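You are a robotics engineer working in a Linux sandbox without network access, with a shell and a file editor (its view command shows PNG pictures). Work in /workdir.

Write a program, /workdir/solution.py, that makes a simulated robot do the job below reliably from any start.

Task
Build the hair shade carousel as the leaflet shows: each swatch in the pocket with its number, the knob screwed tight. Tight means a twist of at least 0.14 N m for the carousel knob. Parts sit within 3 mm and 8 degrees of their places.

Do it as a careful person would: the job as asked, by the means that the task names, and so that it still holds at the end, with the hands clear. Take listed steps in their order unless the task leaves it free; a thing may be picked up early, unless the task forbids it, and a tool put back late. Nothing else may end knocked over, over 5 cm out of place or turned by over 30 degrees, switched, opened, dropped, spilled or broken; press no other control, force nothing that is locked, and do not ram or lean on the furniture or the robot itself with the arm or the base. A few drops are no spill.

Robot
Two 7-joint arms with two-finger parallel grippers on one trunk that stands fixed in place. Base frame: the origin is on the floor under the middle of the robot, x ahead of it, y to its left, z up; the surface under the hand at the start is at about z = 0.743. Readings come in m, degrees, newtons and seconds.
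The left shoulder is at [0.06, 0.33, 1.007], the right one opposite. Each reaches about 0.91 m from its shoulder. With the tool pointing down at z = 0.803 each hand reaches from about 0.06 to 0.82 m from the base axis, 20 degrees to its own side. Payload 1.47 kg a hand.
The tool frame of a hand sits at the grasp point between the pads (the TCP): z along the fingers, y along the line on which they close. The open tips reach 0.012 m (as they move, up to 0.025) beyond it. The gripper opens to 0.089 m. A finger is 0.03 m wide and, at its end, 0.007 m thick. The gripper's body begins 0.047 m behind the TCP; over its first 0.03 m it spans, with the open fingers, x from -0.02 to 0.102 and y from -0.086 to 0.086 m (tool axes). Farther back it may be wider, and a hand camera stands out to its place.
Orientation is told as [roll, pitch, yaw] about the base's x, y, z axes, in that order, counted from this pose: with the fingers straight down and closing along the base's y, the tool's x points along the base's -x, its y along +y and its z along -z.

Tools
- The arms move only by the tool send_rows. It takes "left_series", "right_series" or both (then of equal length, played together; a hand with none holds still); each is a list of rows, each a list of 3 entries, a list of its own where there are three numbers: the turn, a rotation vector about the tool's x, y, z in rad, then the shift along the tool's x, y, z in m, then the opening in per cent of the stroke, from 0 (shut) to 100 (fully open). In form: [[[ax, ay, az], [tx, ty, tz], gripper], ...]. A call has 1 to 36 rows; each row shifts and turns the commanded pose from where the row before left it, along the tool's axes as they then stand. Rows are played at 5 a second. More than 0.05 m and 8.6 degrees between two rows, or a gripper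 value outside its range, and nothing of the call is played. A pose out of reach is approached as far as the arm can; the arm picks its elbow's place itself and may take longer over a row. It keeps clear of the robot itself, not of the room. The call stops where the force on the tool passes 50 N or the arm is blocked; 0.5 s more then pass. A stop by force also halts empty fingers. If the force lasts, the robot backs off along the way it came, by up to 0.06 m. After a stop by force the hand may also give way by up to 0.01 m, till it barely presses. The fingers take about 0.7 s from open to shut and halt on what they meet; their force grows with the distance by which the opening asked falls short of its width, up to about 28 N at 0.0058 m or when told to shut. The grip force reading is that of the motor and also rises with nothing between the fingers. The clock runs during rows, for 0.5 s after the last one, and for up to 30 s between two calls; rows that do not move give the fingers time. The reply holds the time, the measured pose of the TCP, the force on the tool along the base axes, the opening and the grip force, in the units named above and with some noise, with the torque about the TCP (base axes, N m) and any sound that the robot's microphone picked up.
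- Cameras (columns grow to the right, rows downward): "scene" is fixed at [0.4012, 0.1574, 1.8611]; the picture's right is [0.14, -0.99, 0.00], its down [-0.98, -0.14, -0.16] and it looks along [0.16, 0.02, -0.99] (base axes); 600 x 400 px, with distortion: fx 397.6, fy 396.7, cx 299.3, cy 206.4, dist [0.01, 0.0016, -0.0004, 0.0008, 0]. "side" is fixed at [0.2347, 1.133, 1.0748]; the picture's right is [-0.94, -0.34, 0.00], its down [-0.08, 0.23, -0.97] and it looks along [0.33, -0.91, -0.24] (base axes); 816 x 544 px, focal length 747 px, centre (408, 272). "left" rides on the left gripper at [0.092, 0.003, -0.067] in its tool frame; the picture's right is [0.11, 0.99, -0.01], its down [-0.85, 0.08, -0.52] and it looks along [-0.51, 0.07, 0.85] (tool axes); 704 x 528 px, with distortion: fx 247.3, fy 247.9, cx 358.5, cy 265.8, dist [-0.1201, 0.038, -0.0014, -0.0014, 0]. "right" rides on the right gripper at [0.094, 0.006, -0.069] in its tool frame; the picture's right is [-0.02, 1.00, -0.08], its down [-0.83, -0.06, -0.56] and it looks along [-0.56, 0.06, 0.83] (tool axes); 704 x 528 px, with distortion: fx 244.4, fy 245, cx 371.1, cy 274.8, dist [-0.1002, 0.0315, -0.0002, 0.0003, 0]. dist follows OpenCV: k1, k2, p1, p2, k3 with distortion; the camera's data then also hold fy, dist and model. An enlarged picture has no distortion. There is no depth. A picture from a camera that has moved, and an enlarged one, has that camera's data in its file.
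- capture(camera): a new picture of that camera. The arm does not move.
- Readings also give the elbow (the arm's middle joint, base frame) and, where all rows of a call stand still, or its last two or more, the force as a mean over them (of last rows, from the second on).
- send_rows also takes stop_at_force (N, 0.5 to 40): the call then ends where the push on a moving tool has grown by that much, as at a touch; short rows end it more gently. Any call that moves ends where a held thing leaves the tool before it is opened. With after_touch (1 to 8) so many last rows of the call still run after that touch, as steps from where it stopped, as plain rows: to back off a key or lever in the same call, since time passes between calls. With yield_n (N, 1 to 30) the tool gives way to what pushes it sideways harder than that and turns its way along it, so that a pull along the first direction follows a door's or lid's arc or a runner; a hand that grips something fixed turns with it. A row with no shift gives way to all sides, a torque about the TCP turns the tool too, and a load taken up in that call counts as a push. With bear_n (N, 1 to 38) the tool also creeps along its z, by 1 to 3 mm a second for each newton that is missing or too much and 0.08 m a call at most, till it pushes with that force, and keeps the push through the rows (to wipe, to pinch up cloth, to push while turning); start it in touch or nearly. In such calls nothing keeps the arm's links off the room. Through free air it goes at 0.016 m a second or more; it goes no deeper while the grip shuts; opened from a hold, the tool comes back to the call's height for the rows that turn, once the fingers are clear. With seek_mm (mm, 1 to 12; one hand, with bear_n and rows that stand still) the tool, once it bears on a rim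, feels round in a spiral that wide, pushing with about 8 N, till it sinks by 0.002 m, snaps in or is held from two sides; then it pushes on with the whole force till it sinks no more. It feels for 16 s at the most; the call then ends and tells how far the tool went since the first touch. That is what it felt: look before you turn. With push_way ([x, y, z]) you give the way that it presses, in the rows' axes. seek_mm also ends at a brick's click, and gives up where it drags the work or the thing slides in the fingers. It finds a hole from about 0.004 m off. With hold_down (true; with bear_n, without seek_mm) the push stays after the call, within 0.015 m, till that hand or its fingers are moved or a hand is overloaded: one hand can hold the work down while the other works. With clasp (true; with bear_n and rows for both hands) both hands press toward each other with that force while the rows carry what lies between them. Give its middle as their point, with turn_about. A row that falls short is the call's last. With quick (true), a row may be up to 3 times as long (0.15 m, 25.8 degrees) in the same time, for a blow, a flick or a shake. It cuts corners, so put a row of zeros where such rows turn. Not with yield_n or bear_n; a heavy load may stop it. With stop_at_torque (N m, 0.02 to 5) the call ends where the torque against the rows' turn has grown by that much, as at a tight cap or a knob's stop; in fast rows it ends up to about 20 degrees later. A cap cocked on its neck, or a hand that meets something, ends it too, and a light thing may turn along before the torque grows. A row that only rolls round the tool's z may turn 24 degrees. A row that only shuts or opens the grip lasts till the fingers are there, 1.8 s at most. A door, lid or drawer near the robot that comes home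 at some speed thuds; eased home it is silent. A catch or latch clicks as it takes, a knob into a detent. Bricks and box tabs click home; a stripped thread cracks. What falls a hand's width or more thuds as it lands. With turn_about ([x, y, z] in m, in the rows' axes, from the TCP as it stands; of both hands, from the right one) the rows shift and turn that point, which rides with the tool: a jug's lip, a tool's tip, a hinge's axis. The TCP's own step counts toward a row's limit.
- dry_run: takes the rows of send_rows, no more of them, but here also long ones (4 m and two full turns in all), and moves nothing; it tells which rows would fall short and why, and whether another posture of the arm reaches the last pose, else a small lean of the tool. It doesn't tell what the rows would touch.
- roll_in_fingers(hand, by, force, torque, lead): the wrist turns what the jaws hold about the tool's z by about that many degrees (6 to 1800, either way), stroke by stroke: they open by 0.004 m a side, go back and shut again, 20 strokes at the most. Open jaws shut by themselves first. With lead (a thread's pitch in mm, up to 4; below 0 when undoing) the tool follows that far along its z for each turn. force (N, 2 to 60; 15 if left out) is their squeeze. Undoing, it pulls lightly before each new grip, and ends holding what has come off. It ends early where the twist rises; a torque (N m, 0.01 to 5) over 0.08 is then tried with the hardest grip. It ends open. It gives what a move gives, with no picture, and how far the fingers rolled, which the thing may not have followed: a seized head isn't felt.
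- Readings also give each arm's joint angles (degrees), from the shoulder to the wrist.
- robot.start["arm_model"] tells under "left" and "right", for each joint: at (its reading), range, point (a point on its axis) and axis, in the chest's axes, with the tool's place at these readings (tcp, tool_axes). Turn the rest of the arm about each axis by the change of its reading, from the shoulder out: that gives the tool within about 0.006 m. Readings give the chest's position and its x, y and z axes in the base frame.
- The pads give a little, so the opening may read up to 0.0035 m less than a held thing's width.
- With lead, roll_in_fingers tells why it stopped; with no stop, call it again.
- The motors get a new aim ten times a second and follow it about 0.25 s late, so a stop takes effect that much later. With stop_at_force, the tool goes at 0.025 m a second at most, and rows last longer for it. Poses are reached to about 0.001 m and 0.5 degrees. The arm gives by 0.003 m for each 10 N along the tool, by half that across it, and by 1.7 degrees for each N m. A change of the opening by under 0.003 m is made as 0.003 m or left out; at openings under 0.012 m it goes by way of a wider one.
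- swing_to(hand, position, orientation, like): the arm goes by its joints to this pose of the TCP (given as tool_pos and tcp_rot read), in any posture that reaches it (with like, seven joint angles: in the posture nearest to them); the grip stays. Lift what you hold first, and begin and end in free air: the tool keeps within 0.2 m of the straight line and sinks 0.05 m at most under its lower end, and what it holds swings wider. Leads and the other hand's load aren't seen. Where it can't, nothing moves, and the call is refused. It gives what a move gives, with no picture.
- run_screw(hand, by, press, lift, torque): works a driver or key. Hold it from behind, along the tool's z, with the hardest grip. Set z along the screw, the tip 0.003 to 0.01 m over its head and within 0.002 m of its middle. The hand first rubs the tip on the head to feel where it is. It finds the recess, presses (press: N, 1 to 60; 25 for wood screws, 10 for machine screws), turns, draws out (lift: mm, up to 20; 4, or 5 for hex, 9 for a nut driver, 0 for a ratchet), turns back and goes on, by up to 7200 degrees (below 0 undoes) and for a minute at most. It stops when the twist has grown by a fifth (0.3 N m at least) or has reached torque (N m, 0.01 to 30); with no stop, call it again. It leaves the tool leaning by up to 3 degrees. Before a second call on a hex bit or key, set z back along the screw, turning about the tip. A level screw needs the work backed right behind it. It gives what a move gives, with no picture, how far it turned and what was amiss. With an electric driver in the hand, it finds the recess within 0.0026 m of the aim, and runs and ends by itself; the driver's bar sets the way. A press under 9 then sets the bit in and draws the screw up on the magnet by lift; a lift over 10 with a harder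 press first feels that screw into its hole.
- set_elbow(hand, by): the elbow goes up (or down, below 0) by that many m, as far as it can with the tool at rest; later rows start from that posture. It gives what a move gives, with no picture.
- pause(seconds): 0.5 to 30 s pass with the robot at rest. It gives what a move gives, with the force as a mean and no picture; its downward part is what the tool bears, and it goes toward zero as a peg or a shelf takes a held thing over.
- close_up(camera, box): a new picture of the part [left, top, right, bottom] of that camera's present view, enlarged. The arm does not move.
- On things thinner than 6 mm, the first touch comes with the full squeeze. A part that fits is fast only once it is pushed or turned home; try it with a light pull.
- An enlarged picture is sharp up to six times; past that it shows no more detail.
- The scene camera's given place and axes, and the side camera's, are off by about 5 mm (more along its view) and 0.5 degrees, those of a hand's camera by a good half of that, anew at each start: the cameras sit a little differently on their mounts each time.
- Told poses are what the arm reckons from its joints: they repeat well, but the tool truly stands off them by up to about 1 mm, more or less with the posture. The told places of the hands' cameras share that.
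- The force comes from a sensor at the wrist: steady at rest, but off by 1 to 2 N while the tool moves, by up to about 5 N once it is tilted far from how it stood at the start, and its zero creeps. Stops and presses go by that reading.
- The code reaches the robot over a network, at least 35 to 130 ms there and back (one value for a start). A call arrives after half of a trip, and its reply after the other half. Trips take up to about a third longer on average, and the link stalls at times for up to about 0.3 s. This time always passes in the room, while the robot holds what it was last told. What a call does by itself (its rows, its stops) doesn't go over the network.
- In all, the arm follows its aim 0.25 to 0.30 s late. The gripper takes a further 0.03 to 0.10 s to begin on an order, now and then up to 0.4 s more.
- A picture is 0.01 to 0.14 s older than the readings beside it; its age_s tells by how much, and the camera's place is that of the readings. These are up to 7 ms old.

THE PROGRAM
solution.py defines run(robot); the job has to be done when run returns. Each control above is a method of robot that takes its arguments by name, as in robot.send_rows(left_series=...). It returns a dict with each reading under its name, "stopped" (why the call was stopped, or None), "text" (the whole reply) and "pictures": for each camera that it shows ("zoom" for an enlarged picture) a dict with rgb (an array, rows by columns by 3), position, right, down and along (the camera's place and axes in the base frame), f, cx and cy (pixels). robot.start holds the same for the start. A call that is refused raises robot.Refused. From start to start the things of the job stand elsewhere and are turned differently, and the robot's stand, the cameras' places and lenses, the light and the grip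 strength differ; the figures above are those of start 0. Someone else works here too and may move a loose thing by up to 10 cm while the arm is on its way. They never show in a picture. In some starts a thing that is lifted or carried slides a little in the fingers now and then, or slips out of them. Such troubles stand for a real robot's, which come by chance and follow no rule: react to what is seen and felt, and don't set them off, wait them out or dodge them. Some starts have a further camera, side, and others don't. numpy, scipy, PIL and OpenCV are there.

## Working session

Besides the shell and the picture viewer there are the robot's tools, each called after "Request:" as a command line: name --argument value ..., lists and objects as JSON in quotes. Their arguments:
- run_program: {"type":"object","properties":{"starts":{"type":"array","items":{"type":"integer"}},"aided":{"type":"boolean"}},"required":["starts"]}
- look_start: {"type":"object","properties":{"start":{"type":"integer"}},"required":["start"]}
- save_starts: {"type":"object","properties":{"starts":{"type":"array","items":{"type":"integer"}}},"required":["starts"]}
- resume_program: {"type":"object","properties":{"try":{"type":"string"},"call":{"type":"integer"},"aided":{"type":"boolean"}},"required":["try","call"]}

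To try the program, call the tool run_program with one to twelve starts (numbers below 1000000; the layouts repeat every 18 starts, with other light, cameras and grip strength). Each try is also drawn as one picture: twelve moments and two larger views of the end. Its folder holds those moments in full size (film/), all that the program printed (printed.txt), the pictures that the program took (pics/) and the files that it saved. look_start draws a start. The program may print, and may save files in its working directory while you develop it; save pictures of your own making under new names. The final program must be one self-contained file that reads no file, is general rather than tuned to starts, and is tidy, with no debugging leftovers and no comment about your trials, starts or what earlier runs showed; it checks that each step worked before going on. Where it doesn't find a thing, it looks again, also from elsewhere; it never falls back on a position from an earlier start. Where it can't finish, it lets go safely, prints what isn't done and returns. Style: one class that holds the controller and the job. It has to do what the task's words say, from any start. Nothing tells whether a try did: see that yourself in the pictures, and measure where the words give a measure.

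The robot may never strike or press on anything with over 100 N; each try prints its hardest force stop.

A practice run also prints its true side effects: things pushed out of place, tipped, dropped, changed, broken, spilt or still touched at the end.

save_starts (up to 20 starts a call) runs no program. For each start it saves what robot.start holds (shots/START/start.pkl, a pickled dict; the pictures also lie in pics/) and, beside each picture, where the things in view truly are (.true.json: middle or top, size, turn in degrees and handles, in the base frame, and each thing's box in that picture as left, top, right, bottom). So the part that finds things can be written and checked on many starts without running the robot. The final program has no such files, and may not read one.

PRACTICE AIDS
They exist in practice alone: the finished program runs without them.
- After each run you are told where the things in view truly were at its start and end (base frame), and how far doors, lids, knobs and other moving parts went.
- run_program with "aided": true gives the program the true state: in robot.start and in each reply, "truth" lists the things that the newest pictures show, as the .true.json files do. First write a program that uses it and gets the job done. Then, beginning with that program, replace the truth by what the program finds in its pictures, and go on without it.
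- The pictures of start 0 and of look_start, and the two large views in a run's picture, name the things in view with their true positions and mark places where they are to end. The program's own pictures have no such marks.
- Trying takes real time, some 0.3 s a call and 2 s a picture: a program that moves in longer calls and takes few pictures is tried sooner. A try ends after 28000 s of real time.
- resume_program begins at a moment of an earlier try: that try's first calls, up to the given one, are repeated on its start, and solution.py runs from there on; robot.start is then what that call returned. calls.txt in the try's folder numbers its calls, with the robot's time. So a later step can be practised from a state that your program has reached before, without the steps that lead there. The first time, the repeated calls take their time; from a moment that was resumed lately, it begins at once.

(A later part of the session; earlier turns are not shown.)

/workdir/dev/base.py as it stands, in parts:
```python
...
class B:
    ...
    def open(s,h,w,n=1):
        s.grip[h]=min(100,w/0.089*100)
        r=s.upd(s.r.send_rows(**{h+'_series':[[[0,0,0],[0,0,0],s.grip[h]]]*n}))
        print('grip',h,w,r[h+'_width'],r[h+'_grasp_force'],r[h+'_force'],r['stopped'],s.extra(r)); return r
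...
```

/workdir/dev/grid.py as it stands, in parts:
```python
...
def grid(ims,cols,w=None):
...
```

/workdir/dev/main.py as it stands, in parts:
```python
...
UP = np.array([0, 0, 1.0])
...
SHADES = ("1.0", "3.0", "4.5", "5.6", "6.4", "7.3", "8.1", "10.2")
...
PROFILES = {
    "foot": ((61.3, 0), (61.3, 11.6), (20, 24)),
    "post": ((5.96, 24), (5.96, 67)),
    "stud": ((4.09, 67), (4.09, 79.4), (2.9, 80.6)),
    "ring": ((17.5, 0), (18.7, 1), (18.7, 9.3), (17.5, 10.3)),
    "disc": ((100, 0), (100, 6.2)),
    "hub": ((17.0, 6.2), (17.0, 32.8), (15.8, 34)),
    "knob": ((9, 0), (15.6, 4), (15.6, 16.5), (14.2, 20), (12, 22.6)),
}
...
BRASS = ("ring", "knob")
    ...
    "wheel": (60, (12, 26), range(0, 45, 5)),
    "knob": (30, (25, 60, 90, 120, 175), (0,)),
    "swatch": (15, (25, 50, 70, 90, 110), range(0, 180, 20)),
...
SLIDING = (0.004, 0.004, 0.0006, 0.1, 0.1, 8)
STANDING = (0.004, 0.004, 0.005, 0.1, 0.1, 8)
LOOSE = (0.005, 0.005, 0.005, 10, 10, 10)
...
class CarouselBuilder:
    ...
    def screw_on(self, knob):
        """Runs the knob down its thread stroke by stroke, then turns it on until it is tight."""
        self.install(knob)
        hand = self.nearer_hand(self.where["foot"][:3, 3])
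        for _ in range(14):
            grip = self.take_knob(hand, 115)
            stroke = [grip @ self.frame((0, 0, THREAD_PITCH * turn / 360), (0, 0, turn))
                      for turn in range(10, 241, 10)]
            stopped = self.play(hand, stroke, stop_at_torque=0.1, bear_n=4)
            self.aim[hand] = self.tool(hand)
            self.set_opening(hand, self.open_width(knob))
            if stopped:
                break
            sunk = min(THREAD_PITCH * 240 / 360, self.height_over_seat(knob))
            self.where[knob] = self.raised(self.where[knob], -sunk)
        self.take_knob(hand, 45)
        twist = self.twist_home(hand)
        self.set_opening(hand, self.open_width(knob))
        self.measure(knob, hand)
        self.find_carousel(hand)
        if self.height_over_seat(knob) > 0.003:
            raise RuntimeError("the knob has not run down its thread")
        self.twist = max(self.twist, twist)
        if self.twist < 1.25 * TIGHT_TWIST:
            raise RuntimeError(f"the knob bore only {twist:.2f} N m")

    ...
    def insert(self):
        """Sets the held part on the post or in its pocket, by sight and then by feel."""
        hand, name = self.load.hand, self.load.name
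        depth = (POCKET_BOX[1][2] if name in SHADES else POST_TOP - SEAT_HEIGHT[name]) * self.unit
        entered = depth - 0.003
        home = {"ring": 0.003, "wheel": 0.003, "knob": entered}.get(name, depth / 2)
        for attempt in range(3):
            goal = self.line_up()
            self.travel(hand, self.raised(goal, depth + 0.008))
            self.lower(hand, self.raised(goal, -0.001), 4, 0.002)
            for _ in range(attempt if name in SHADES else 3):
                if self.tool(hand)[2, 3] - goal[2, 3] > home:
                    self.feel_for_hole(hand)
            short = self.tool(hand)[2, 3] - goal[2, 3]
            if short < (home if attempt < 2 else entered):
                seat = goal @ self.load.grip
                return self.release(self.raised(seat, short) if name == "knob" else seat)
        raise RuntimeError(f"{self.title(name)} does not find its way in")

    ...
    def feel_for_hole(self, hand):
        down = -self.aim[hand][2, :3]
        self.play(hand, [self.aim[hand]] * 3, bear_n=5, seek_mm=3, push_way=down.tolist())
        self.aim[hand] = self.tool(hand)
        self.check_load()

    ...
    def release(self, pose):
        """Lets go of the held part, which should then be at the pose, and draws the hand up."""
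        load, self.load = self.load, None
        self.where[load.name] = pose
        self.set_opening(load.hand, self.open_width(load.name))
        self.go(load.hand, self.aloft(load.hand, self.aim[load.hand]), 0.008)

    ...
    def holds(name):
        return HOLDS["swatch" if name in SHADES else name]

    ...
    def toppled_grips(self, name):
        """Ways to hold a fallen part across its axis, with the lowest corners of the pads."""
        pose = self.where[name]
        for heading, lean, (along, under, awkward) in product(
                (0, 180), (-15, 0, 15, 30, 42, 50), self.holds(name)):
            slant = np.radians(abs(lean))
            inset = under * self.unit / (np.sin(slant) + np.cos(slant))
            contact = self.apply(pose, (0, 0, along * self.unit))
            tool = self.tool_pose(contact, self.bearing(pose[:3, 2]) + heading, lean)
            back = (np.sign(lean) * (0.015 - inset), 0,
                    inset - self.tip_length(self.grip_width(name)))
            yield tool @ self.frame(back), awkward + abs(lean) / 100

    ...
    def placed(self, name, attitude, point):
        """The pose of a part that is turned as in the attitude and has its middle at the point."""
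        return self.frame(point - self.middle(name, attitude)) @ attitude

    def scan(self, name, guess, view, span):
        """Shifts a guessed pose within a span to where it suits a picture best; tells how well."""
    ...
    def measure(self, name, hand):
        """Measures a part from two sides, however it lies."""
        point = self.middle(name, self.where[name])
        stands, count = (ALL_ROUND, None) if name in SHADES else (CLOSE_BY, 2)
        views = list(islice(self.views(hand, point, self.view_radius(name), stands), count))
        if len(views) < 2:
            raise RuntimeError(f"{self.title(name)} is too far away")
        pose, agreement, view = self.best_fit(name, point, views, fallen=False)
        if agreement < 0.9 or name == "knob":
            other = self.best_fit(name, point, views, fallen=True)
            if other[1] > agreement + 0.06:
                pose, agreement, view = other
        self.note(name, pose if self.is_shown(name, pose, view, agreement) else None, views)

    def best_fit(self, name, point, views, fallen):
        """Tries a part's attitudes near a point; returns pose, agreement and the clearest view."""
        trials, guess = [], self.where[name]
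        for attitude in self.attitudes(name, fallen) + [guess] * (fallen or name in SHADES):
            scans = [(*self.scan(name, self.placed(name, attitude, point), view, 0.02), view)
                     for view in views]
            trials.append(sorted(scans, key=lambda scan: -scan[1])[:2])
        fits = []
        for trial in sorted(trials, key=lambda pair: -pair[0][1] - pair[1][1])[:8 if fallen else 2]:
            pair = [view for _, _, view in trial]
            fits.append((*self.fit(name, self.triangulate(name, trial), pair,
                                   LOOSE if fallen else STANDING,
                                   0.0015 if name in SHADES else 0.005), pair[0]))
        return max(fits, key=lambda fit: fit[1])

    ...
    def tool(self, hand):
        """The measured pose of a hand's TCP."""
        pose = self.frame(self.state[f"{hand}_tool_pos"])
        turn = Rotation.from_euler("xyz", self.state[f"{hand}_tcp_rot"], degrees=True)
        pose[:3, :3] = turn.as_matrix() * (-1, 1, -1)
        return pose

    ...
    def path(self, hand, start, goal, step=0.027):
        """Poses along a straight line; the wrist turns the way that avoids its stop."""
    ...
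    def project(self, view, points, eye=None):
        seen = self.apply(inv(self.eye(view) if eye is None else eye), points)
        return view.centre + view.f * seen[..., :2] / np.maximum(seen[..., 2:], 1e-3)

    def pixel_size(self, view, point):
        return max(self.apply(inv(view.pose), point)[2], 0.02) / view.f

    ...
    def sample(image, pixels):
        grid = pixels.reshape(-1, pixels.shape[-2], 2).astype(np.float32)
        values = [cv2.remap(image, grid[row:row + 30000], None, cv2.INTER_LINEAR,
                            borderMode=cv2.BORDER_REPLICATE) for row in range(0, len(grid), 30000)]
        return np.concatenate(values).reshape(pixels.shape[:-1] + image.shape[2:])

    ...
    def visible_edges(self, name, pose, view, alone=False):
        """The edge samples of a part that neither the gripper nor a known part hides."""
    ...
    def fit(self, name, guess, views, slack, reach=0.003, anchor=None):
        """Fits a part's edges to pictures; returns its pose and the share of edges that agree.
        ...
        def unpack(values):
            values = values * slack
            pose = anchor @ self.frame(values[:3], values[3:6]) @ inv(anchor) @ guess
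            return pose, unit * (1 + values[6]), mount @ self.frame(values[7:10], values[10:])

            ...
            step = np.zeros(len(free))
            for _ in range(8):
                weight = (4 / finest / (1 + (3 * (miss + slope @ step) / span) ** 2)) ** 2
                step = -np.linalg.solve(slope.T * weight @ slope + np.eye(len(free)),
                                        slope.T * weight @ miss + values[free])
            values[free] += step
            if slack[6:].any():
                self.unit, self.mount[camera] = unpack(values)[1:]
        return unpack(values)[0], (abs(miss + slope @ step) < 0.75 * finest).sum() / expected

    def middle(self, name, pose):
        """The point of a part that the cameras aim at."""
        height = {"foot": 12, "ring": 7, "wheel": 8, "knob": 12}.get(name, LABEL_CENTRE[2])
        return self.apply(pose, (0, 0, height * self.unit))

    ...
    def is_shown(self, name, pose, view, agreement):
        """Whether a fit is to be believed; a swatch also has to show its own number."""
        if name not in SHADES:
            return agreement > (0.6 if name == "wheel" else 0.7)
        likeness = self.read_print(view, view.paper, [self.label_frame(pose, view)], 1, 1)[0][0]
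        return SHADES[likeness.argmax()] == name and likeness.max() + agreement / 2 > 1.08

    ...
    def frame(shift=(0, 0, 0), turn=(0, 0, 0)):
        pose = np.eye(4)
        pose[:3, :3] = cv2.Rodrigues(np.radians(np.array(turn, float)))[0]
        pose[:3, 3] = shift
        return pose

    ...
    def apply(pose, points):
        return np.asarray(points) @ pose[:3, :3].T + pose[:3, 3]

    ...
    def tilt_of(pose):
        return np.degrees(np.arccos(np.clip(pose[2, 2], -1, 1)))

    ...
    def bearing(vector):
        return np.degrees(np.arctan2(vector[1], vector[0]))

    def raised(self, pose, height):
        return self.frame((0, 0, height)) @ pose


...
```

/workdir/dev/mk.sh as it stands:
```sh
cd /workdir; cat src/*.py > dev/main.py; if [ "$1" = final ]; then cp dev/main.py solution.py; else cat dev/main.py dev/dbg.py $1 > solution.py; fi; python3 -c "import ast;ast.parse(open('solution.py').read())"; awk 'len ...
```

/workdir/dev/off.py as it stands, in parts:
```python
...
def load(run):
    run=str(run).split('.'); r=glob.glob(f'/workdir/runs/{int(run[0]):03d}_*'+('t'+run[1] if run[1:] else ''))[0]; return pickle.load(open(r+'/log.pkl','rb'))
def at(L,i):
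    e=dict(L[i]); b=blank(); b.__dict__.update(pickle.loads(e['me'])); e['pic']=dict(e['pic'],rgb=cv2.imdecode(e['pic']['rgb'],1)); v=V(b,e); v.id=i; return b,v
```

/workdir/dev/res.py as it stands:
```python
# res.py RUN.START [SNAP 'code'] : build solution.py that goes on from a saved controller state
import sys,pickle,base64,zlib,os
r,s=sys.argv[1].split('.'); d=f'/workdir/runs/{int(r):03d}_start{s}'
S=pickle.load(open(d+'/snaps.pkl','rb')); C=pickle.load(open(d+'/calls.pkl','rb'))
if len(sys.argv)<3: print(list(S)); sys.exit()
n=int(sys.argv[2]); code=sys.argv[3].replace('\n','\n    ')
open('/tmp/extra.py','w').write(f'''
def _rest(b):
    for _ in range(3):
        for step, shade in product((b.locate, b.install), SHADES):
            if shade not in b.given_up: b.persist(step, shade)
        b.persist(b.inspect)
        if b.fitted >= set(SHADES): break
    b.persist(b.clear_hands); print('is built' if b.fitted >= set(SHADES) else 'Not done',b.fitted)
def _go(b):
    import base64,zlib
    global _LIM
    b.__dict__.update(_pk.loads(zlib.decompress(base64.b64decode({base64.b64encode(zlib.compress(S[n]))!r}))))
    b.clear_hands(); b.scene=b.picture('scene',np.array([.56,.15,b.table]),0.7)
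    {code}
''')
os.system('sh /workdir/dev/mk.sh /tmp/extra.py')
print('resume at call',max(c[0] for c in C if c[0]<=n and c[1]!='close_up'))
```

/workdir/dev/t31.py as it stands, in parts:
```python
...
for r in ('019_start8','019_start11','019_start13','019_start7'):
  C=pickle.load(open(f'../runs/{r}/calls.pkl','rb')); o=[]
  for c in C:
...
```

View /workdir/v/a.png

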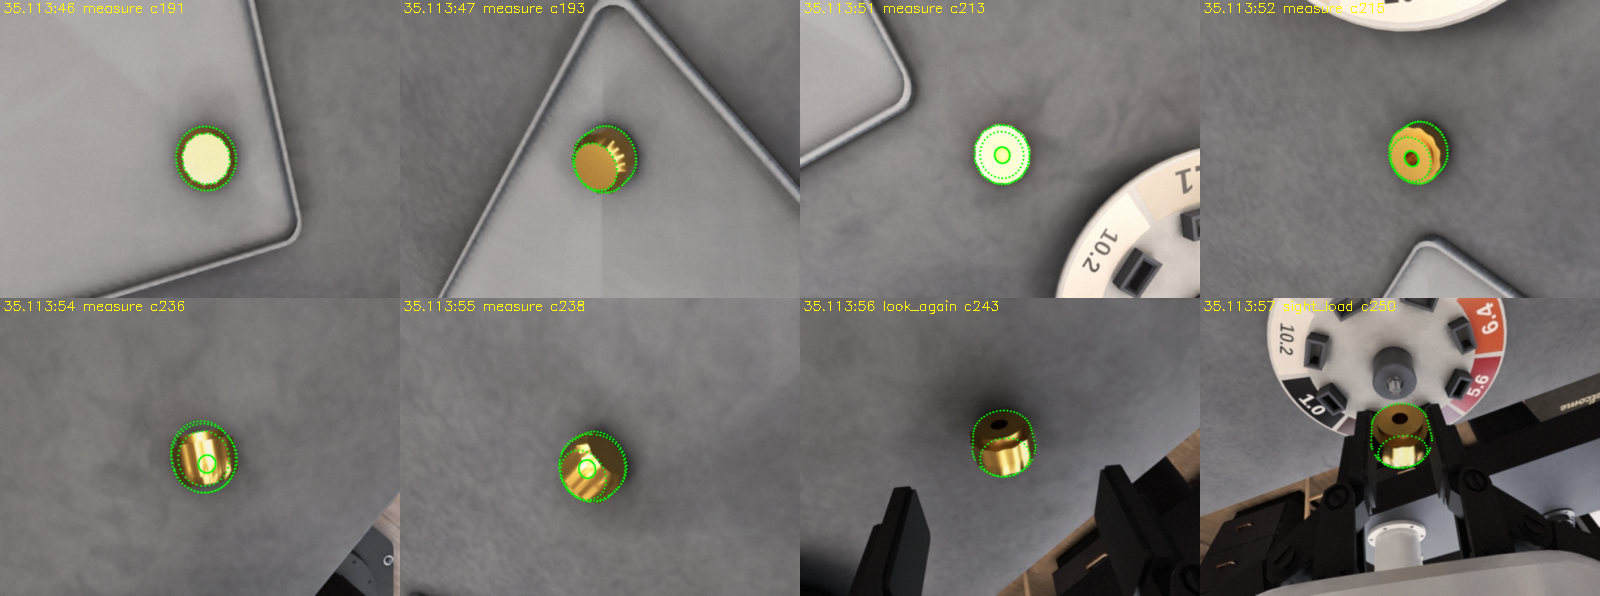

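```bash
cd /workdir/dev && grep -E 'fit knob.*best' ../runs/035_start30/printed.txt ../runs/035_start113/printed.txt ../runs/035_start28/printed.txt | grep -v 'ttilt 0' | grep best1 | sed -E 's/ +/ /g; s/..\/runs\///; s/.printed.txt: fit knob//' | cut -c1-120 | head -30; cat > k1.py <<'E'
from off import *
L,F=load('35.113'); b,v1=at(L,54); _,v2=at(L,55); _,v3=at(L,56)
t=[t for t in L[54]['truth'] if 'knob' in t['name']][0]; print(t)
res=[]
for way in range(0,360,15):
    g=b.placed('knob',b.frame(turn=(0,0,way))@b.frame(turn=(0,90,0)),np.array(t['centre']))
    s=[b.scan('knob',g,v,.02)[1] for v in(v1,v2)]
    p,q=b.fit('knob',g,[v1,v2],LOOSE,.003); res.append((q,way,p,s))
res.sort(key=lambda r:-r[0])
for q,w,p,s in res[:5]: print(round(q,2),w,b.tilt_of(p).round(),b.bearing(p[:3,2]).round(),np.round(s,2))
p=res[0][2]; ims=[]
for v in(v1,v2,v3):
    c=b.project(v,b.middle('knob',p)).astype(int); h=int(.022/b.pixel_size(v,p[:3,3]))
    im=cv2.resize(v.image[c[1]-h:c[1]+h,c[0]-h:c[0]+h,::-1].astype(np.uint8),(480,480),interpolation=cv2.INTER_CUBIC)
    for u in b.project(v,b.apply(p,b.visible_edges('knob',p,v)[:,:3])): u=(u-c+h+.5)*240/h; cv2.circle(im,(int(u[0]),int(u[1])),2,(0,255,0),-1)
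    ims.append(im)
cv2.imwrite('../v/a.png',np.hstack(ims))
E
python3 k1.py
```

```text
035_start30 v[51, 52] best1 q0.98 [443.4 283.7 768.6] tilt 179.0 ERR [ 0.6 0.7 -0.1] ttilt 180
035_start30 v[54, 55] best1 q0.98 [ 350.3 -110. 768.9] tilt 178.9 ERR [0.5 0.9 0.3] ttilt 180
035_start30 v[57, 58] best1 q1.00 [ 325.5 -118.4 762.7] tilt 96.7 ERR [-0.6 -0.4 -0.7] ttilt 90
035_start30 v[60, 61] best1 q0.99 [ 345.2 -111.8 768.4] tilt 179.0 ERR [ 0.4 0.2 -0.3] ttilt 180
035_start30 v[63, 64] best1 q0.74 [335.5 -94.3 771.6] tilt 160.7 ERR [ 0.3 1. -1.4] ttilt 90
035_start30 v[74, 75] best1 q0.79 [ 335.9 -105.1 763.8] tilt 96.2 ERR [-0.8 1.7 0.6] ttilt 90
035_start30 v[77, 78] best1 q0.99 [ 345.4 -105.9 769.1] tilt 178.9 ERR [0.6 0.9 0.5] ttilt 180
035_start30 v[80, 81] best1 q0.97 [345.3 -98.4 763.8] tilt 97.3 ERR [ 1.3 0.9 -0.7] ttilt 90
035_start30 v[83, 84] best1 q1.00 [348.6 -94.8 763. ] tilt 96.4 ERR [-0. 0.6 -0.3] ttilt 90
035_start113 v[54, 55] best1 q0.75 [ 407.2 -122.7 766.8] tilt 161.6 ERR [ 0.3 0.6 -2.7] ttilt 90
035_start113 v[64, 65] best1 q0.43 [450.2 144.9 849. ] tilt 89.7 ERR [ 8. -7.7 50.1] ttilt 90
035_start113 v[68, 69] best1 q0.79 [445.1 162.5 787.3] tilt 4.5 ERR [-0.4 0.2 -0.7] ttilt 90
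035_start113 v[79, 80] best1 q0.63 [484.3 129.8 823.3] tilt 107.8 ERR [-14.2 2.3 20.9] ttilt 90
035_start113 v[83, 84] best1 q0.00 [476.1 116.9 745.4] tilt 25.0 ERR [-18.2 -21.1 -43.6] ttilt 90
035_start113 v[85, 86] best1 q1.00 [528.6 95.6 771.4] tilt 90.9 ERR [ 38.9 -48.4 -27.8] ttilt 90
035_start113 v[88, 89] best1 q0.61 [506.3 136. 786.7] tilt 7.6 ERR [ 1. -1.4 -1.4] ttilt 90
035_start113 v[90, 91] best1 q0.68 [518. 51.2 778. ] tilt 115.5 ERR [ 8.8 -78.3 -25.8] ttilt 90
035_start113 v[92, 93] best1 q0.44 [432.6 39.8 769.7] tilt 94.1 ERR [-67.8 -87.8 -30. ] ttilt 90
035_start113 v[97, 98] best1 q0.40 [ 673.4 -174.9 751. ] tilt 138.8 ERR [ 164.1 -317.9 -56.3] ttilt 90
035_start113 v[99, 100] best1 q0.34 [ 701.1 -151.8 792.5] tilt 152.0 ERR [ 202. -288.2 -16.3] ttilt 90
035_start113 v[103, 104] best1 q0.63 [505.9 133. 786.5] tilt 12.6 ERR [ 0.9 -2.8 -1.7] ttilt 90
035_start113 v[105, 106] best1 q0.88 [526.7 92.8 771.7] tilt 89.7 ERR [ 31.6 -51.7 -27.3] ttilt 90
035_start113 v[108, 109] best1 q0.63 [504.6 131.1 786.6] tilt 13.0 ERR [-0.1 -2.5 -1.7] ttilt 90
035_start113 v[110, 111] best1 q0.68 [514.1 49.4 778.8] tilt 115.8 ERR [ 5.2 -77.9 -25.1] ttilt 90
035_start113 v[112, 113] best1 q0.72 [440.9 40.7 780.1] tilt 110.1 ERR [-60.9 -85.1 -22.7] ttilt 90
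035_start113 v[115, 116] best1 q0.99 [501.2 150.7 799.4] tilt 92.1 ERR [ 0. -0.3 -0. ] ttilt 90
035_start113 v[118, 119] best1 q0.97 [504.4 149.3 799.2] tilt 92.8 ERR [-0.3 0.2 -0.3] ttilt 90
035_start113 v[121, 122] best1 q0.57 [499.4 121.1 770.4] tilt 23.3 ERR [ -0.3 -2.9 -18.4] ttilt 90
035_start113 v[123, 124] best1 q0.85 [518.2 86.3 777.3] tilt 104.6 ERR [ 22.1 -46. -24.5] ttilt 90
035_start113 v[127, 128] best1 q0.65 [502.3 117.4 771.4] tilt 35.7 ERR [ 0.1 -2.7 -18.6] ttilt 90
{'name': 'carousel knob', 'centre': [0.41, -0.125, 0.759], 'size': [0.032, 0.032, 0.022], 'yaw': 43.0, 'tilt': 90, 'foot_top_z': [0.739, 0.78]}
0.93 105 82.0 133.0 [0.41 0.57]
0.92 120 82.0 133.0 [0.54 0.63]
0.92 150 82.0 133.0 [0.5  0.62]
0.91 165 82.0 133.0 [0.4  0.58]
0.87 135 90.0 133.0 [0.85 0.76]
```

View /workdir/v/a.png

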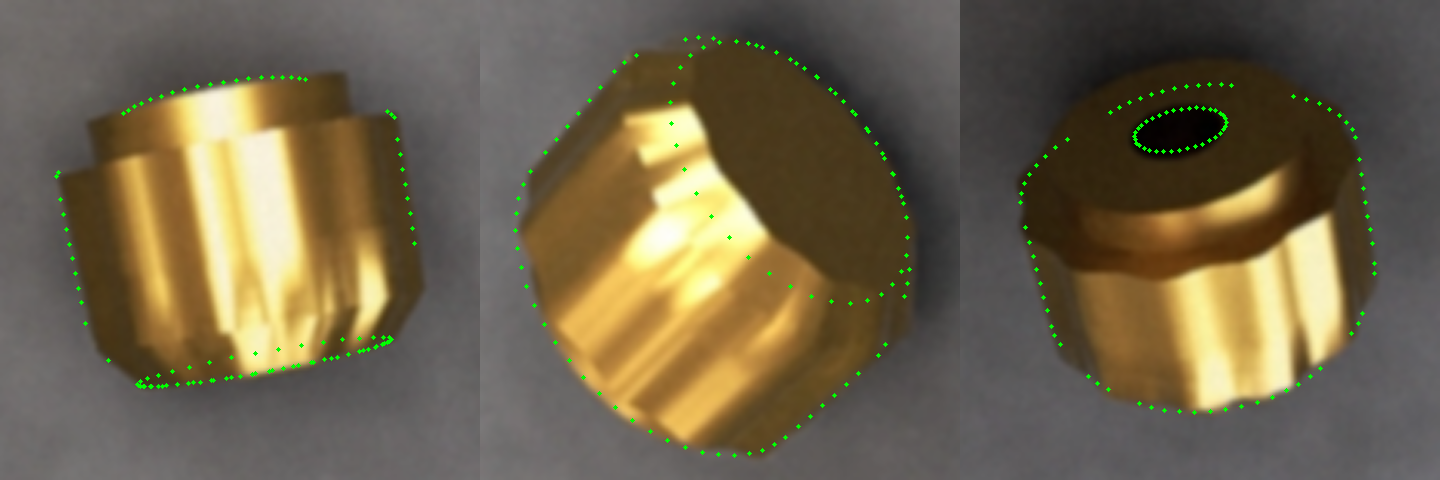

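```bash
cd /workdir/dev && cat > k2.py <<'E'
from off import *
# collect knob measurements
D=[]; H=[]
for d in sorted(glob.glob('../runs/01[89]_*')+glob.glob('../runs/02[126]_*')+glob.glob('../runs/035_*')):
    try: L,F=pickle.load(open(d+'/log.pkl','rb'))
    except Exception: continue
    seen=set()
    for n,vs,g,p,q in F:
        if n!='knob' or tuple(vs) in seen: continue
        seen.add(tuple(vs))
        t=[t for t in L[vs[-1]]['truth'] or [] if 'knob' in t['name']]
        if not t: continue
        e=dict(tag=d[8:]+str(vs),L={i:L[i] for i in vs},vs=vs,t=t[0],g=g,p=p,q=q,by=L[vs[0]]['by'])
        D.append(e)
pickle.dump(D,open('knobs.pkl','wb'))
import collections; print(collections.Counter((e['by'],round(e['t']['tilt']/90)) for e in D))
E
python3 k2.py; cat > k3.py <<'E'
from off import *
import off
D=pickle.load(open('knobs.pkl','rb'))
for e in D:
    r=[at(e['L'],i) for i in e['vs']]; e['b']=r[0][0]; e['v']=[x[1] for x in r]
def ev(prof):
    PROFILES['knob']=prof; o={}
    for e in D:
        b,t=e['b'],e['t']; c=np.array(t['centre'])
        if t['tilt']>5 or norm(b.middle('knob',e['p'])-c)>.008: continue
        if e['by']=='measure': sl=STANDING
        elif e['by']=='sight_load': sl=(.005,.005,.005,1,1,1)
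        else: sl=SLIDING
        g=b.frame(c-11*b.unit*UP)
        p,q=b.fit('knob',g,e['v'],sl,.003); o.setdefault(e['by'],[]).append((q,(p-g)[2,3]*1000,norm((p-g)[:2,3])*1000))
    print(prof)
    for k,v in o.items(): v=np.array(v); print('  ',k,len(v),'q',v[:,0].mean().round(3),v[:,0].min().round(2),'dz',v[:,1].mean().round(2),v[:,1].std().round(2),'xy',v[:,2].mean().round(2))
for prof in eval(sys.argv[1]): ev(prof)
E
python3 k3.py "[PROFILES['knob'],((12,0),(15.6,4),(15.6,18.5),(12,22)),((12,0),(15.8,4),(15.8,18),(12.3,22)),((12,0),(16,4),(16,18),(12.3,22))]"
```

```text
Counter({('measure', 0): 88, ('sight_load', 0): 48, ('measure', 1): 47, ('look_again', 0): 45, ('sight_load', 1): 9, ('measure', 2): 6, ('look_again', 1): 4})
((9, 0), (15.6, 4), (15.6, 16.5), (14.2, 20), (12, 22.6))
   measure 85 q 0.991 0.97 dz 0.07 0.61 xy 0.58
   look_again 45 q 0.987 0.95 dz 0.54 0.4 xy 0.48
   sight_load 48 q 0.9 0.85 dz 1.28 1.0 xy 0.88
((12, 0), (15.6, 4), (15.6, 18.5), (12, 22))
   measure 85 q 0.971 0.89 dz -0.02 0.71 xy 0.59
   look_again 45 q 0.969 0.92 dz 0.51 0.37 xy 0.52
   sight_load 48 q 0.852 0.75 dz 2.52 0.97 xy 1.67
((12, 0), (15.8, 4), (15.8, 18), (12.3, 22))
   measure 85 q 0.956 0.86 dz -0.36 0.6 xy 0.61
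   look_again 45 q 0.972 0.92 dz -0.31 0.36 xy 1.09
   sight_load 48 q 0.864 0.8 dz 1.66 1.15 xy 1.09
((12, 0), (16, 4), (16, 18), (12.3, 22))
   measure 85 q 0.89 0.75 dz -0.49 0.61 xy 0.68
   look_again 45 q 0.955 0.9 dz -0.68 0.32 xy 1.39
   sight_load 48 q 0.87 0.81 dz 1.37 1.13 xy 0.86
```

```bash
cd /workdir/dev && python3 k3.py "[((12,0),(15.6,4),(15.6,16.5),(14.2,20),(12,22.6)),((12,0),(15.6,4),(15.6,17.5),(12,22.6)),((12,0),(15.6,4),(15.6,18.5),(12,22.6)),((12,0),(15.7,4),(15.7,17.5),(12.3,22.6)),((12,0),(15.6,4),(15.6,18),(12.2,23))]"; cat > k4.py <<'E'
from off import *
D=pickle.load(open('knobs.pkl','rb')); ims=[]
for e in [e for e in D if e['by']=='sight_load' and e['t']['tilt']<5][::9][:4]:
    b,v=at(e['L'],e['vs'][0]); p=e['p']
    c=b.project(v,b.middle('knob',p)).astype(int); h=int(.022/b.pixel_size(v,p[:3,3]))
    im=cv2.resize(v.image[c[1]-h:c[1]+h,c[0]-h:c[0]+h,::-1].astype(np.uint8),(380,380),interpolation=cv2.INTER_CUBIC)
    for u in b.project(v,b.apply(p,b.visible_edges('knob',p,v)[:,:3])): u=(u-c+h+.5)*190/h; cv2.circle(im,(int(u[0]),int(u[1])),2,(0,255,0),-1)
    ims.append(im)
cv2.imwrite('../v/a.png',np.hstack(ims))
E
python3 k4.py
```

```text
((12, 0), (15.6, 4), (15.6, 16.5), (14.2, 20), (12, 22.6))
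   measure 85 q 0.991 0.97 dz 0.07 0.61 xy 0.58
   look_again 45 q 0.987 0.95 dz 0.54 0.4 xy 0.48
   sight_load 48 q 0.9 0.85 dz 1.28 1.0 xy 0.87
((12, 0), (15.6, 4), (15.6, 17.5), (12, 22.6))
   measure 85 q 0.989 0.96 dz 0.1 0.61 xy 0.58
   look_again 45 q 0.986 0.95 dz 0.53 0.4 xy 0.48
   sight_load 48 q 0.874 0.8 dz 1.49 1.02 xy 0.98
((12, 0), (15.6, 4), (15.6, 18.5), (12, 22.6))
   measure 85 q 0.981 0.93 dz -0.26 0.63 xy 0.59
   look_again 45 q 0.98 0.94 dz 0.25 0.41 xy 0.5
   sight_load 48 q 0.868 0.8 dz 1.31 0.98 xy 0.89
((12, 0), (15.7, 4), (15.7, 17.5), (12.3, 22.6))
   measure 85 q 0.984 0.93 dz -0.21 0.6 xy 0.61
   look_again 45 q 0.987 0.96 dz -0.28 0.41 xy 0.76
   sight_load 48 q 0.88 0.8 dz 0.71 1.12 xy 0.82
((12, 0), (15.6, 4), (15.6, 18), (12.2, 23))
   measure 85 q 0.989 0.96 dz -0.43 0.6 xy 0.6
   look_again 45 q 0.988 0.95 dz -0.27 0.45 xy 0.58
   sight_load 48 q 0.878 0.81 dz 0.23 1.05 xy 0.79
```

View /workdir/v/a.png

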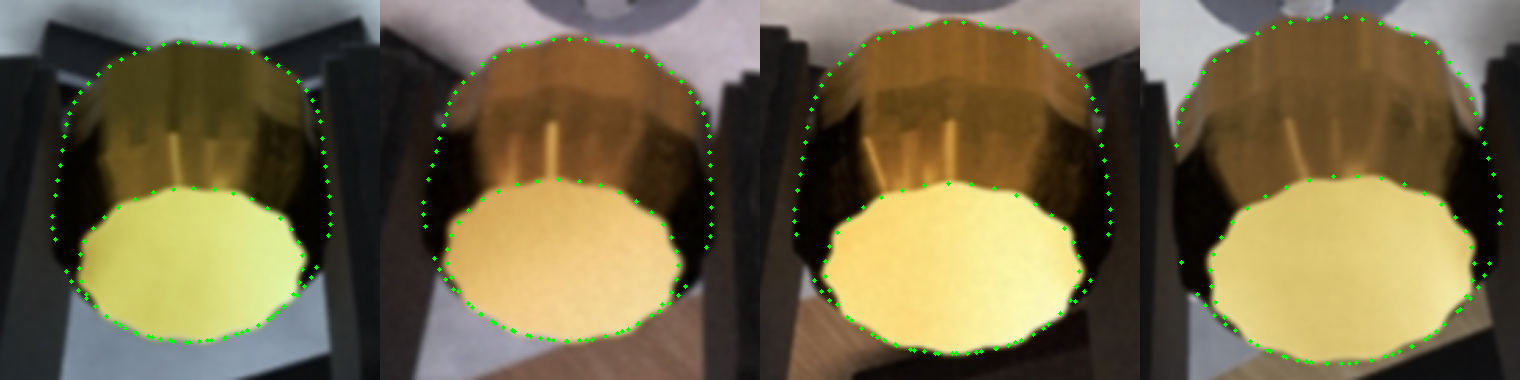

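```bash
cd /workdir && cat > /tmp/e.py <<'E'
import sys; sys.path.insert(0,'dev'); from rep import *
rep('''    "knob": ((9, 0), (15.6, 4), (15.6, 16.5), (14.2, 20), (12, 22.6)),''','''    "knob": ((12, 0), (15.6, 4), (15.6, 17), (14.3, 20), (12.2, 22.8)),''')
rep('''    "knob": (30, (25, 60, 90, 120, 175), (0,)),''','''    "knob": (15, (25, 65, 90, 115, 172), (0,)),''')
E
python3 /tmp/e.py; cd dev; python3 k3.py "[PROFILES['knob']]"; cat > k5.py <<'E'
from off import *
D=pickle.load(open('knobs.pkl','rb')); ims=[]
for e in D:
    if e['by']!='measure' or e['t']['tilt']<5: continue
    r=[at(e['L'],i) for i in e['vs']]; b=r[0][0]; vs=[x[1] for x in r]; c=np.array(e['t']['centre'])
    pt=b.middle('knob',b.where['knob'])
    if norm((pt-c)[:2])>.02: continue
    t0=time.time(); u=b.best_fit('knob',pt,vs,False); f=b.best_fit('knob',pt,vs,True); p=f[0]
    print(len(ims)//2,e['tag'][9:],'true',e['t']['tilt'],e['t']['yaw'],'guess',((pt-c)*1000).round(),'| up',round(u[1],2),'fallen',round(f[1],2),b.tilt_of(p).round(),b.bearing(p[:3,2]).round(),((b.middle('knob',p)-c)*1000).round(),round(time.time()-t0,1))
    for v in vs:
        cc=b.project(v,c); h=.026/b.pixel_size(v,c); M=np.array([[90/h,0,90-cc[0]*90/h],[0,90/h,90-cc[1]*90/h]])
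        im=cv2.warpAffine(v.image[:,:,::-1].astype(np.uint8),M,(180,180))
        for x in b.project(v,b.apply(p,b.visible_edges('knob',p,v)[:,:3])): x=M@[*x,1]; cv2.circle(im,(int(x[0]),int(x[1])),1,(0,255,0),-1)
        cv2.putText(im,str(len(ims)//2),(3,12),0,.45,(0,255,255),1); ims.append(im)
cv2.imwrite('../v/a.png',grid(ims[:48],8))
E
python3 k5.py
```

```text
((12, 0), (15.6, 4), (15.6, 17), (14.3, 20), (12.2, 22.8))
   measure 85 q 0.991 0.96 dz -0.24 0.6 xy 0.6
   look_again 45 q 0.988 0.95 dz -0.02 0.43 xy 0.53
   sight_load 48 q 0.901 0.84 dz 0.52 1.03 xy 0.74
0 113[54, 55] true 90 43.0 guess [ -1.   1. -19.] | up 0.71 fallen 0.75 161.0 -28.0 [ 1.  0. -4.] 5.8
1 113[68, 69] true 90 71.0 guess [ -2.   3. -27.] | up 0.0 fallen 0.78 33.0 19.0 [ -9.  -6. -24.] 3.3
2 113[83, 84] true 90 6.0 guess [  2.  -1. -43.] | up 0.0 fallen 0.0 25.0 0.0 [-18. -21. -43.] 1.7
3 113[88, 89] true 90 3.0 guess [ -3.   6. -27.] | up 0.61 fallen 0.61 4.0 156.0 [ 1. -1. -1.] 3.7
4 113[103, 104] true 90 3.0 guess [ -2.  -5. -27.] | up 0.59 fallen 0.97 87.0 -88.0 [ 1. -2. -1.] 4.1
5 113[108, 109] true 90 0.0 guess [ -5.   6. -27.] | up 0.58 fallen 0.62 15.0 111.0 [-0. -2. -1.] 2.9
6 113[115, 116] true 90 4.0 guess [  3.   6. -27.] | up 0.0 fallen 0.62 63.0 172.0 [-1. -3. -2.] 3.9
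7 113[118, 119] true 90 2.0 guess [  1.  -1. -27.] | up 0.6 fallen 0.63 15.0 20.0 [  0.  -3. -17.] 4.0
8 113[121, 122] true 90 -11.0 guess [ -1.  -2. -27.] | up 0.0 fallen 0.56 56.0 158.0 [-1. -1. -3.] 3.0
9 113[127, 128] true 90 -13.0 guess [ -2.   5. -27.] | up 0.51 fallen 0.58 15.0 59.0 [-1. -3. -1.] 2.9
10 113[132, 133] true 90 -12.0 guess [  5.   8. -27.] | up 0.53 fallen 0.68 12.0 -28.0 [  0.   0. -15.] 2.9
11 113[135, 136] true 90 -19.0 guess [ -1.  -1. -27.] | up 0.52 fallen 0.83 63.0 149.0 [ 17. -13. -29.] 2.9
12 113[140, 141] true 90 -19.0 guess [  9.   4. -27.] | up 0.51 fallen 0.59 87.0 -31.0 [ 5. -3. -8.] 2.9
13 113[145, 146] true 90 -18.0 guess [ -2.   4. -27.] | up 0.53 fallen 0.63 19.0 68.0 [ -2.  -3. -17.] 3.1
14 113[150, 151] true 90 -17.0 guess [  5.   5. -27.] | up 0.56 fallen 0.88 59.0 152.0 [ 17. -11. -29.] 2.8
15 113[156, 157] true 90 -17.0 guess [  7.   5. -27.] | up 0.55 fallen 0.59 14.0 57.0 [-1. -3. -1.] 2.8
16 113[164, 165] true 90 -17.0 guess [  7.   5. -27.] | up 0.54 fallen 0.88 58.0 145.0 [ 16. -13. -31.] 3.1
17 113[169, 170] true 90 -16.0 guess [ -3.   4. -27.] | up 0.52 fallen 0.58 14.0 70.0 [-1. -3. -2.] 2.9
18 113[174, 175] true 90 -15.0 guess [  2.   7. -27.] | up 0.53 fallen 0.56 104.0 -22.0 [  5.  -7. -10.] 3.0
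19 25[52, 53] true 90 -3.0 guess [-2.  2. -2.] | up 0.52 fallen 1.0 90.0 88.0 [-0.  1.  0.] 6.0
20 28[144, 145] true 180 100.0 guess [  3.  -2. -18.] | up 0.72 fallen 0.87 179.0 -38.0 [ 0. -1. -1.] 4.6
21 28[152, 153] true 90 73.0 guess [  3.  -1. -22.] | up 0.66 fallen 1.0 91.0 162.0 [-1. -1. -0.] 4.8
22 28[160, 161] true 180 151.0 guess [  3.  -3. -18.] | up 0.81 fallen 0.94 178.0 -77.0 [ 1. -1. -1.] 4.7
23 30[51, 52] true 180 87.0 guess [1. 1. 3.] | up 0.84 fallen 0.98 179.0 34.0 [ 1.  1. -1.] 6.1
24 30[54, 55] true 180 -3.0 guess [ 0.  0. 19.] | up 0.86 fallen 0.99 178.0 -19.0 [ 1.  1. -1.] 4.6
25 30[57, 58] true 90 -56.0 guess [ 1.  1. -2.] | up 0.53 fallen 1.0 90.0 -147.0 [-0. -0. -1.] 6.4
26 30[60, 61] true 180 -16.0 guess [ 0.  0. 19.] | up 0.86 fallen 0.99 178.0 -33.0 [ 0.  0. -1.] 4.6
27 30[63, 64] true 90 40.0 guess [-1.  1. -2.] | up 0.69 fallen 0.98 90.0 130.0 [-0.  1. -1.] 6.4
28 30[74, 75] true 90 63.0 guess [-1.  1. -2.] | up 0.68 fallen 0.98 91.0 153.0 [-1.  1. -0.] 6.2
29 30[77, 78] true 180 -72.0 guess [-0.  1. 19.] | up 0.88 fallen 0.99 179.0 -40.0 [ 1.  1. -1.] 7.6
30 30[80, 81] true 90 117.0 guess [-1. -0. -3.] | up 0.55 fallen 1.0 90.0 -153.0 [-1. -0. -1.] 6.0
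31 30[83, 84] true 90 -146.0 guess [ 0. -1. -2.] | up 0.69 fallen 1.0 91.0 -56.0 [ 1. -1. -1.] 5.5
```

View /workdir/v/a.png

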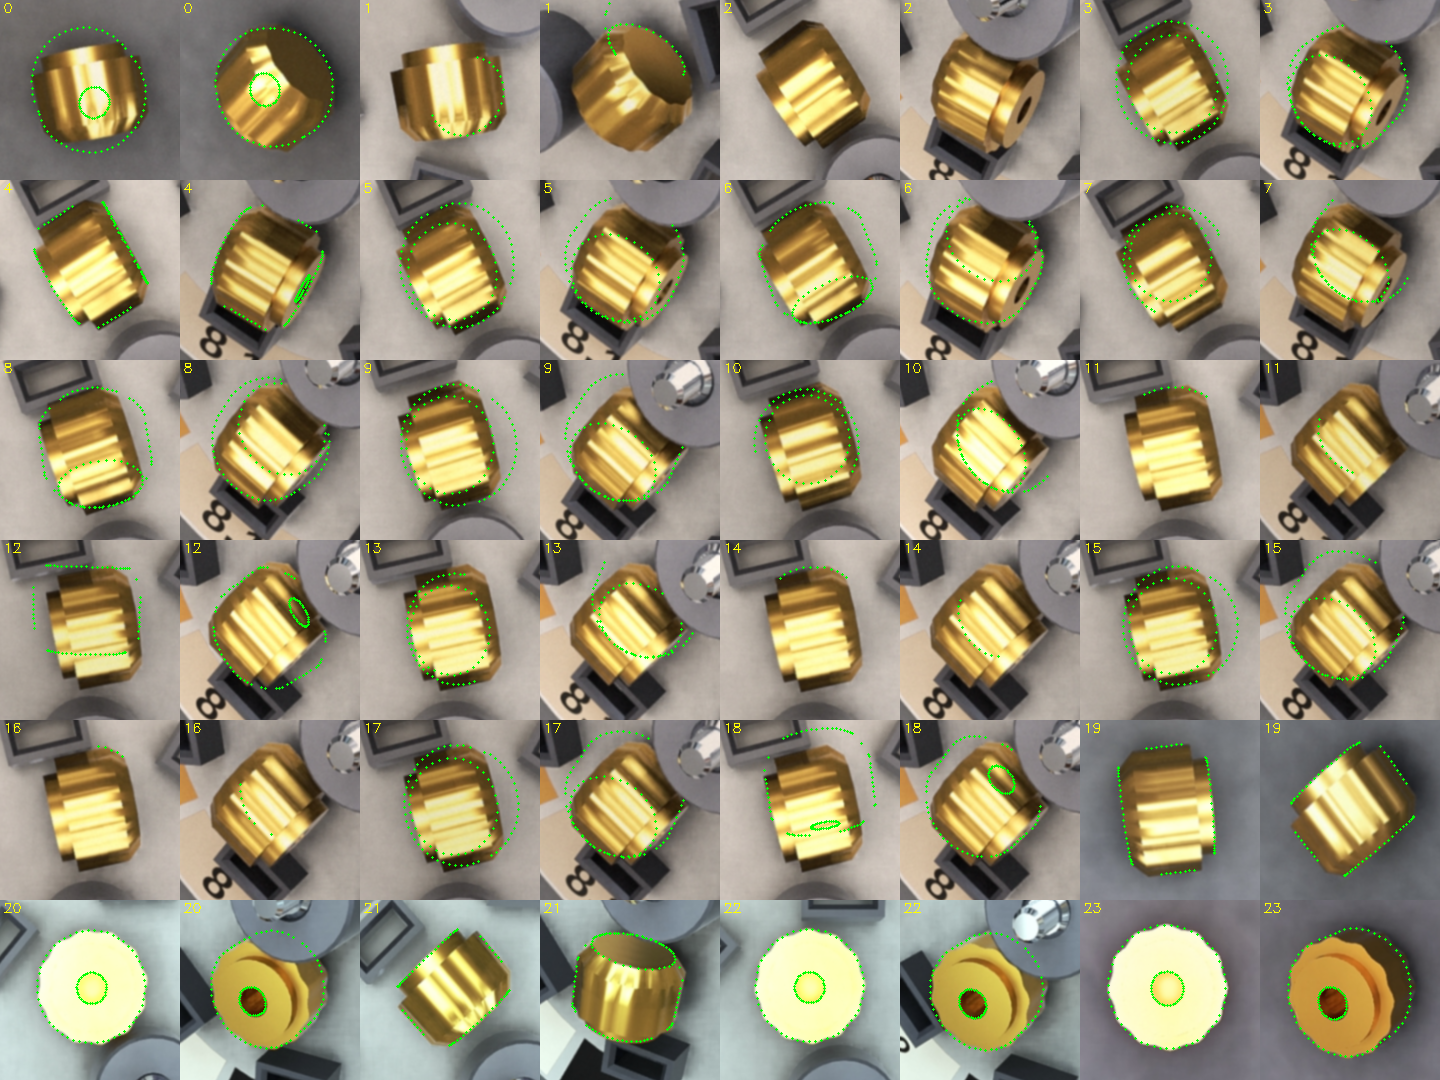

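```bash
cd /workdir && cat > /tmp/e.py <<'E'
import sys; sys.path.insert(0,'dev'); from rep import *
rep('''            for _ in range(attempt if name in SHADES else 3):
                if self.tool(hand)[2, 3] - goal[2, 3] > home:
                    self.feel_for_hole(hand)
            short = self.tool(hand)[2, 3] - goal[2, 3]
            if short < (home if attempt < 2 else entered):
                seat = goal @ self.load.grip
                return self.release(self.raised(seat, short) if name == "knob" else seat)
''','''            for _ in range({"ring": 3, "wheel": 3, "knob": 1}.get(name, attempt)):
                if self.tool(hand)[2, 3] - goal[2, 3] > home:
                    self.feel_for_hole(hand)
            short = self.tool(hand)[2, 3] - goal[2, 3]
            if name == "knob" and short < depth + 0.003:    # it rests where the thread begins
                return self.release(self.tool(hand) @ self.load.grip)
            if short < (home if attempt < 2 else entered):
                return self.release(goal @ self.load.grip)
''')
rep('for _ in range(14):','for _ in range(18):')
rep('''        if agreement < 0.9 or name == "knob":
            other =''','''        if agreement < 0.9 or name == "knob":
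            if name in BRASS:
                point = self.brassy_spot(point, views)
            other =''')
rep('''    def best_fit(self, name, point, views, fallen):''','''    def brassy_spot(self, point, views):
        """The place near a point at which all the pictures show a patch of brass."""
        places = point + np.moveaxis(np.mgrid[-20:21:2, -20:21:2, -40:61:2], 0, -1) / 1000
        scores = 0
        for view in views:
            blur = 0.009 / self.pixel_size(view, point)
            near, wide = (cv2.GaussianBlur(view.brass, (0, 0), size) for size in (blur, 1.6 * blur))
            scores = scores + self.sample(near - wide, self.project(view, places))
        return places[np.unravel_index(scores.argmax(), scores.shape)]

    def best_fit(self, name, point, views, fallen):''')
rep('''        return unpack(values)[0], (abs(miss + slope @ step) < 0.75 * finest).sum() / expected
''','''        agreeing = (abs(miss + slope @ step) < 0.75 * finest).sum()
        return unpack(values)[0], agreeing / max(expected, 50 * len(views))
''')
rep('''            return agreement > (0.6 if name == "wheel" else 0.7)''','''            return agreement > {"wheel": 0.6, "knob": 0.77}.get(name, 0.7)''')
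rep('''        """Ways to hold a fallen part across its axis, with the lowest corners of the pads."""
        pose = self.where[name]
        for heading, lean, (along, under, awkward) in product(
                (0, 180), (-15, 0, 15, 30, 42, 50), self.holds(name)):''','''        """Ways to hold a fallen part with the lowest corners of the pads.

        They close across its axis; the knob is short enough to be held by its ends too.
        """
        pose, headings = self.where[name], range(0, 360, 90 if name == "knob" else 180)
        for heading, lean, (along, under, awkward) in product(
                headings, (-15, 0, 15, 30, 42, 50), self.holds(name)):''')
E
python3 /tmp/e.py; sh dev/mk.sh; cd dev; sed -i "s/f=b.best_fit('knob',pt,vs,True)/pt=b.brassy_spot(pt,vs); f=b.best_fit('knob',pt,vs,True)/" k5.py; python3 k5.py | cut -c1-130
```

```text
1728 dev/main.py
0 113[54, 55] true 90 43.0 guess [-1.  3.  1.] | up 0.71 fallen 0.99 91.0 133.0 [-1.  1. -1.] 5.5
1 113[68, 69] true 90 71.0 guess [-4. -1.  3.] | up 0.0 fallen 0.99 91.0 161.0 [-1.  1. -1.] 5.7
2 113[83, 84] true 90 6.0 guess [ 6. -3. -5.] | up 0.0 fallen 0.92 89.0 96.0 [ 0. -0. -3.] 7.2
3 113[88, 89] true 90 3.0 guess [  7.  -4. -13.] | up 0.61 fallen 0.98 91.0 -88.0 [ 1. -1. -1.] 5.3
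4 113[103, 104] true 90 3.0 guess [  8.  -3. -11.] | up 0.59 fallen 0.97 87.0 -88.0 [ 1. -2. -1.] 5.3
5 113[108, 109] true 90 0.0 guess [  7.  -4. -13.] | up 0.58 fallen 0.99 90.0 -91.0 [-0. -1. -1.] 5.6
6 113[115, 116] true 90 4.0 guess [  5.  -4. -13.] | up 0.0 fallen 0.99 90.0 -86.0 [ 0. -2. -1.] 6.6
7 113[118, 119] true 90 2.0 guess [ 1. -3. -9.] | up 0.6 fallen 0.98 90.0 92.0 [ 0.  0. -1.] 8.1
8 113[121, 122] true 90 -11.0 guess [  3.  -4. -15.] | up 0.0 fallen 0.94 87.0 -102.0 [-1. -1. -1.] 4.9
9 113[127, 128] true 90 -13.0 guess [ 6. -3. -5.] | up 0.51 fallen 0.94 86.0 -104.0 [ 0. -1. -1.] 5.4
10 113[132, 133] true 90 -12.0 guess [  5.  -4. -11.] | up 0.53 fallen 0.9 85.0 -104.0 [ 0. -2. -3.] 5.1
11 113[135, 136] true 90 -19.0 guess [  7.  -5. -15.] | up 0.52 fallen 0.98 91.0 -108.0 [-0. -1. -2.] 5.0
12 113[140, 141] true 90 -19.0 guess [  5.  -6. -15.] | up 0.51 fallen 0.98 88.0 -109.0 [-0. -2. -1.] 6.0
13 113[145, 146] true 90 -18.0 guess [  6.  -6. -13.] | up 0.53 fallen 0.99 89.0 -109.0 [-0. -2. -1.] 5.9
14 113[150, 151] true 90 -17.0 guess [  7.  -5. -17.] | up 0.56 fallen 0.97 89.0 -107.0 [-1. -1. -0.] 4.9
15 113[156, 157] true 90 -17.0 guess [  5.  -5. -17.] | up 0.55 fallen 0.99 88.0 -108.0 [-0. -1. -1.] 4.6
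16 113[164, 165] true 90 -17.0 guess [  5.  -5. -17.] | up 0.54 fallen 0.98 87.0 -108.0 [-1. -1. -1.] 4.6
17 113[169, 170] true 90 -16.0 guess [  7.  -6. -15.] | up 0.52 fallen 0.99 88.0 -107.0 [-1. -2. -2.] 4.6
18 113[174, 175] true 90 -15.0 guess [  6.  -5. -13.] | up 0.53 fallen 0.99 86.0 -106.0 [-1. -2. -1.] 5.9
19 25[52, 53] true 90 -3.0 guess [ 2.  2. -6.] | up 0.52 fallen 1.0 90.0 88.0 [-0.  1.  0.] 5.8
20 28[144, 145] true 180 100.0 guess [-1.  0.  6.] | up 0.72 fallen 0.86 179.0 -44.0 [ 0. -1. -1.] 5.1
21 28[152, 153] true 90 73.0 guess [-1. -1.  0.] | up 0.66 fallen 0.99 90.0 162.0 [-1. -1. -0.] 5.0
22 28[160, 161] true 180 151.0 guess [-1. -1.  4.] | up 0.81 fallen 0.93 178.0 -73.0 [ 1. -1. -1.] 6.0
23 30[51, 52] true 180 87.0 guess [-1.  1.  3.] | up 0.84 fallen 0.98 179.0 21.0 [ 1.  1. -1.] 6.1
24 30[54, 55] true 180 -3.0 guess [ 0.  0. -1.] | up 0.86 fallen 0.98 178.0 -17.0 [ 1.  1. -1.] 4.6
25 30[57, 58] true 90 -56.0 guess [ 1. -1. -4.] | up 0.53 fallen 1.0 90.0 -147.0 [-0. -0. -1.] 5.7
26 30[60, 61] true 180 -16.0 guess [ 0. -2. -3.] | up 0.86 fallen 0.99 179.0 -33.0 [ 0.  0. -1.] 6.0
27 30[63, 64] true 90 40.0 guess [-1.  1.  0.] | up 0.69 fallen 0.98 90.0 130.0 [-0.  1. -1.] 5.7
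28 30[74, 75] true 90 63.0 guess [-1.  1.  0.] | up 0.68 fallen 0.99 91.0 153.0 [-1.  1. -0.] 4.8
29 30[77, 78] true 180 -72.0 guess [-0.  1.  1.] | up 0.88 fallen 0.98 179.0 -31.0 [ 1.  1. -1.] 5.3
30 30[80, 81] true 90 117.0 guess [ 1. -0. -3.] | up 0.55 fallen 1.0 90.0 -153.0 [-1. -0. -1.] 5.5
31 30[83, 84] true 90 -146.0 guess [ 0. -1. -2.] | up 0.69 fallen 1.0 91.0 -56.0 [ 1. -1. -1.] 6.5
```

```bash
cd /workdir && python3 dev/res.py 35.28 181 "_DROP['knob']=[.93]; print('is built' if b.persist(b.screw_on,'knob') else 'Not done'); b.persist(b.clear_hands)"
```

```text
1728 dev/main.py
resume at call 180
```

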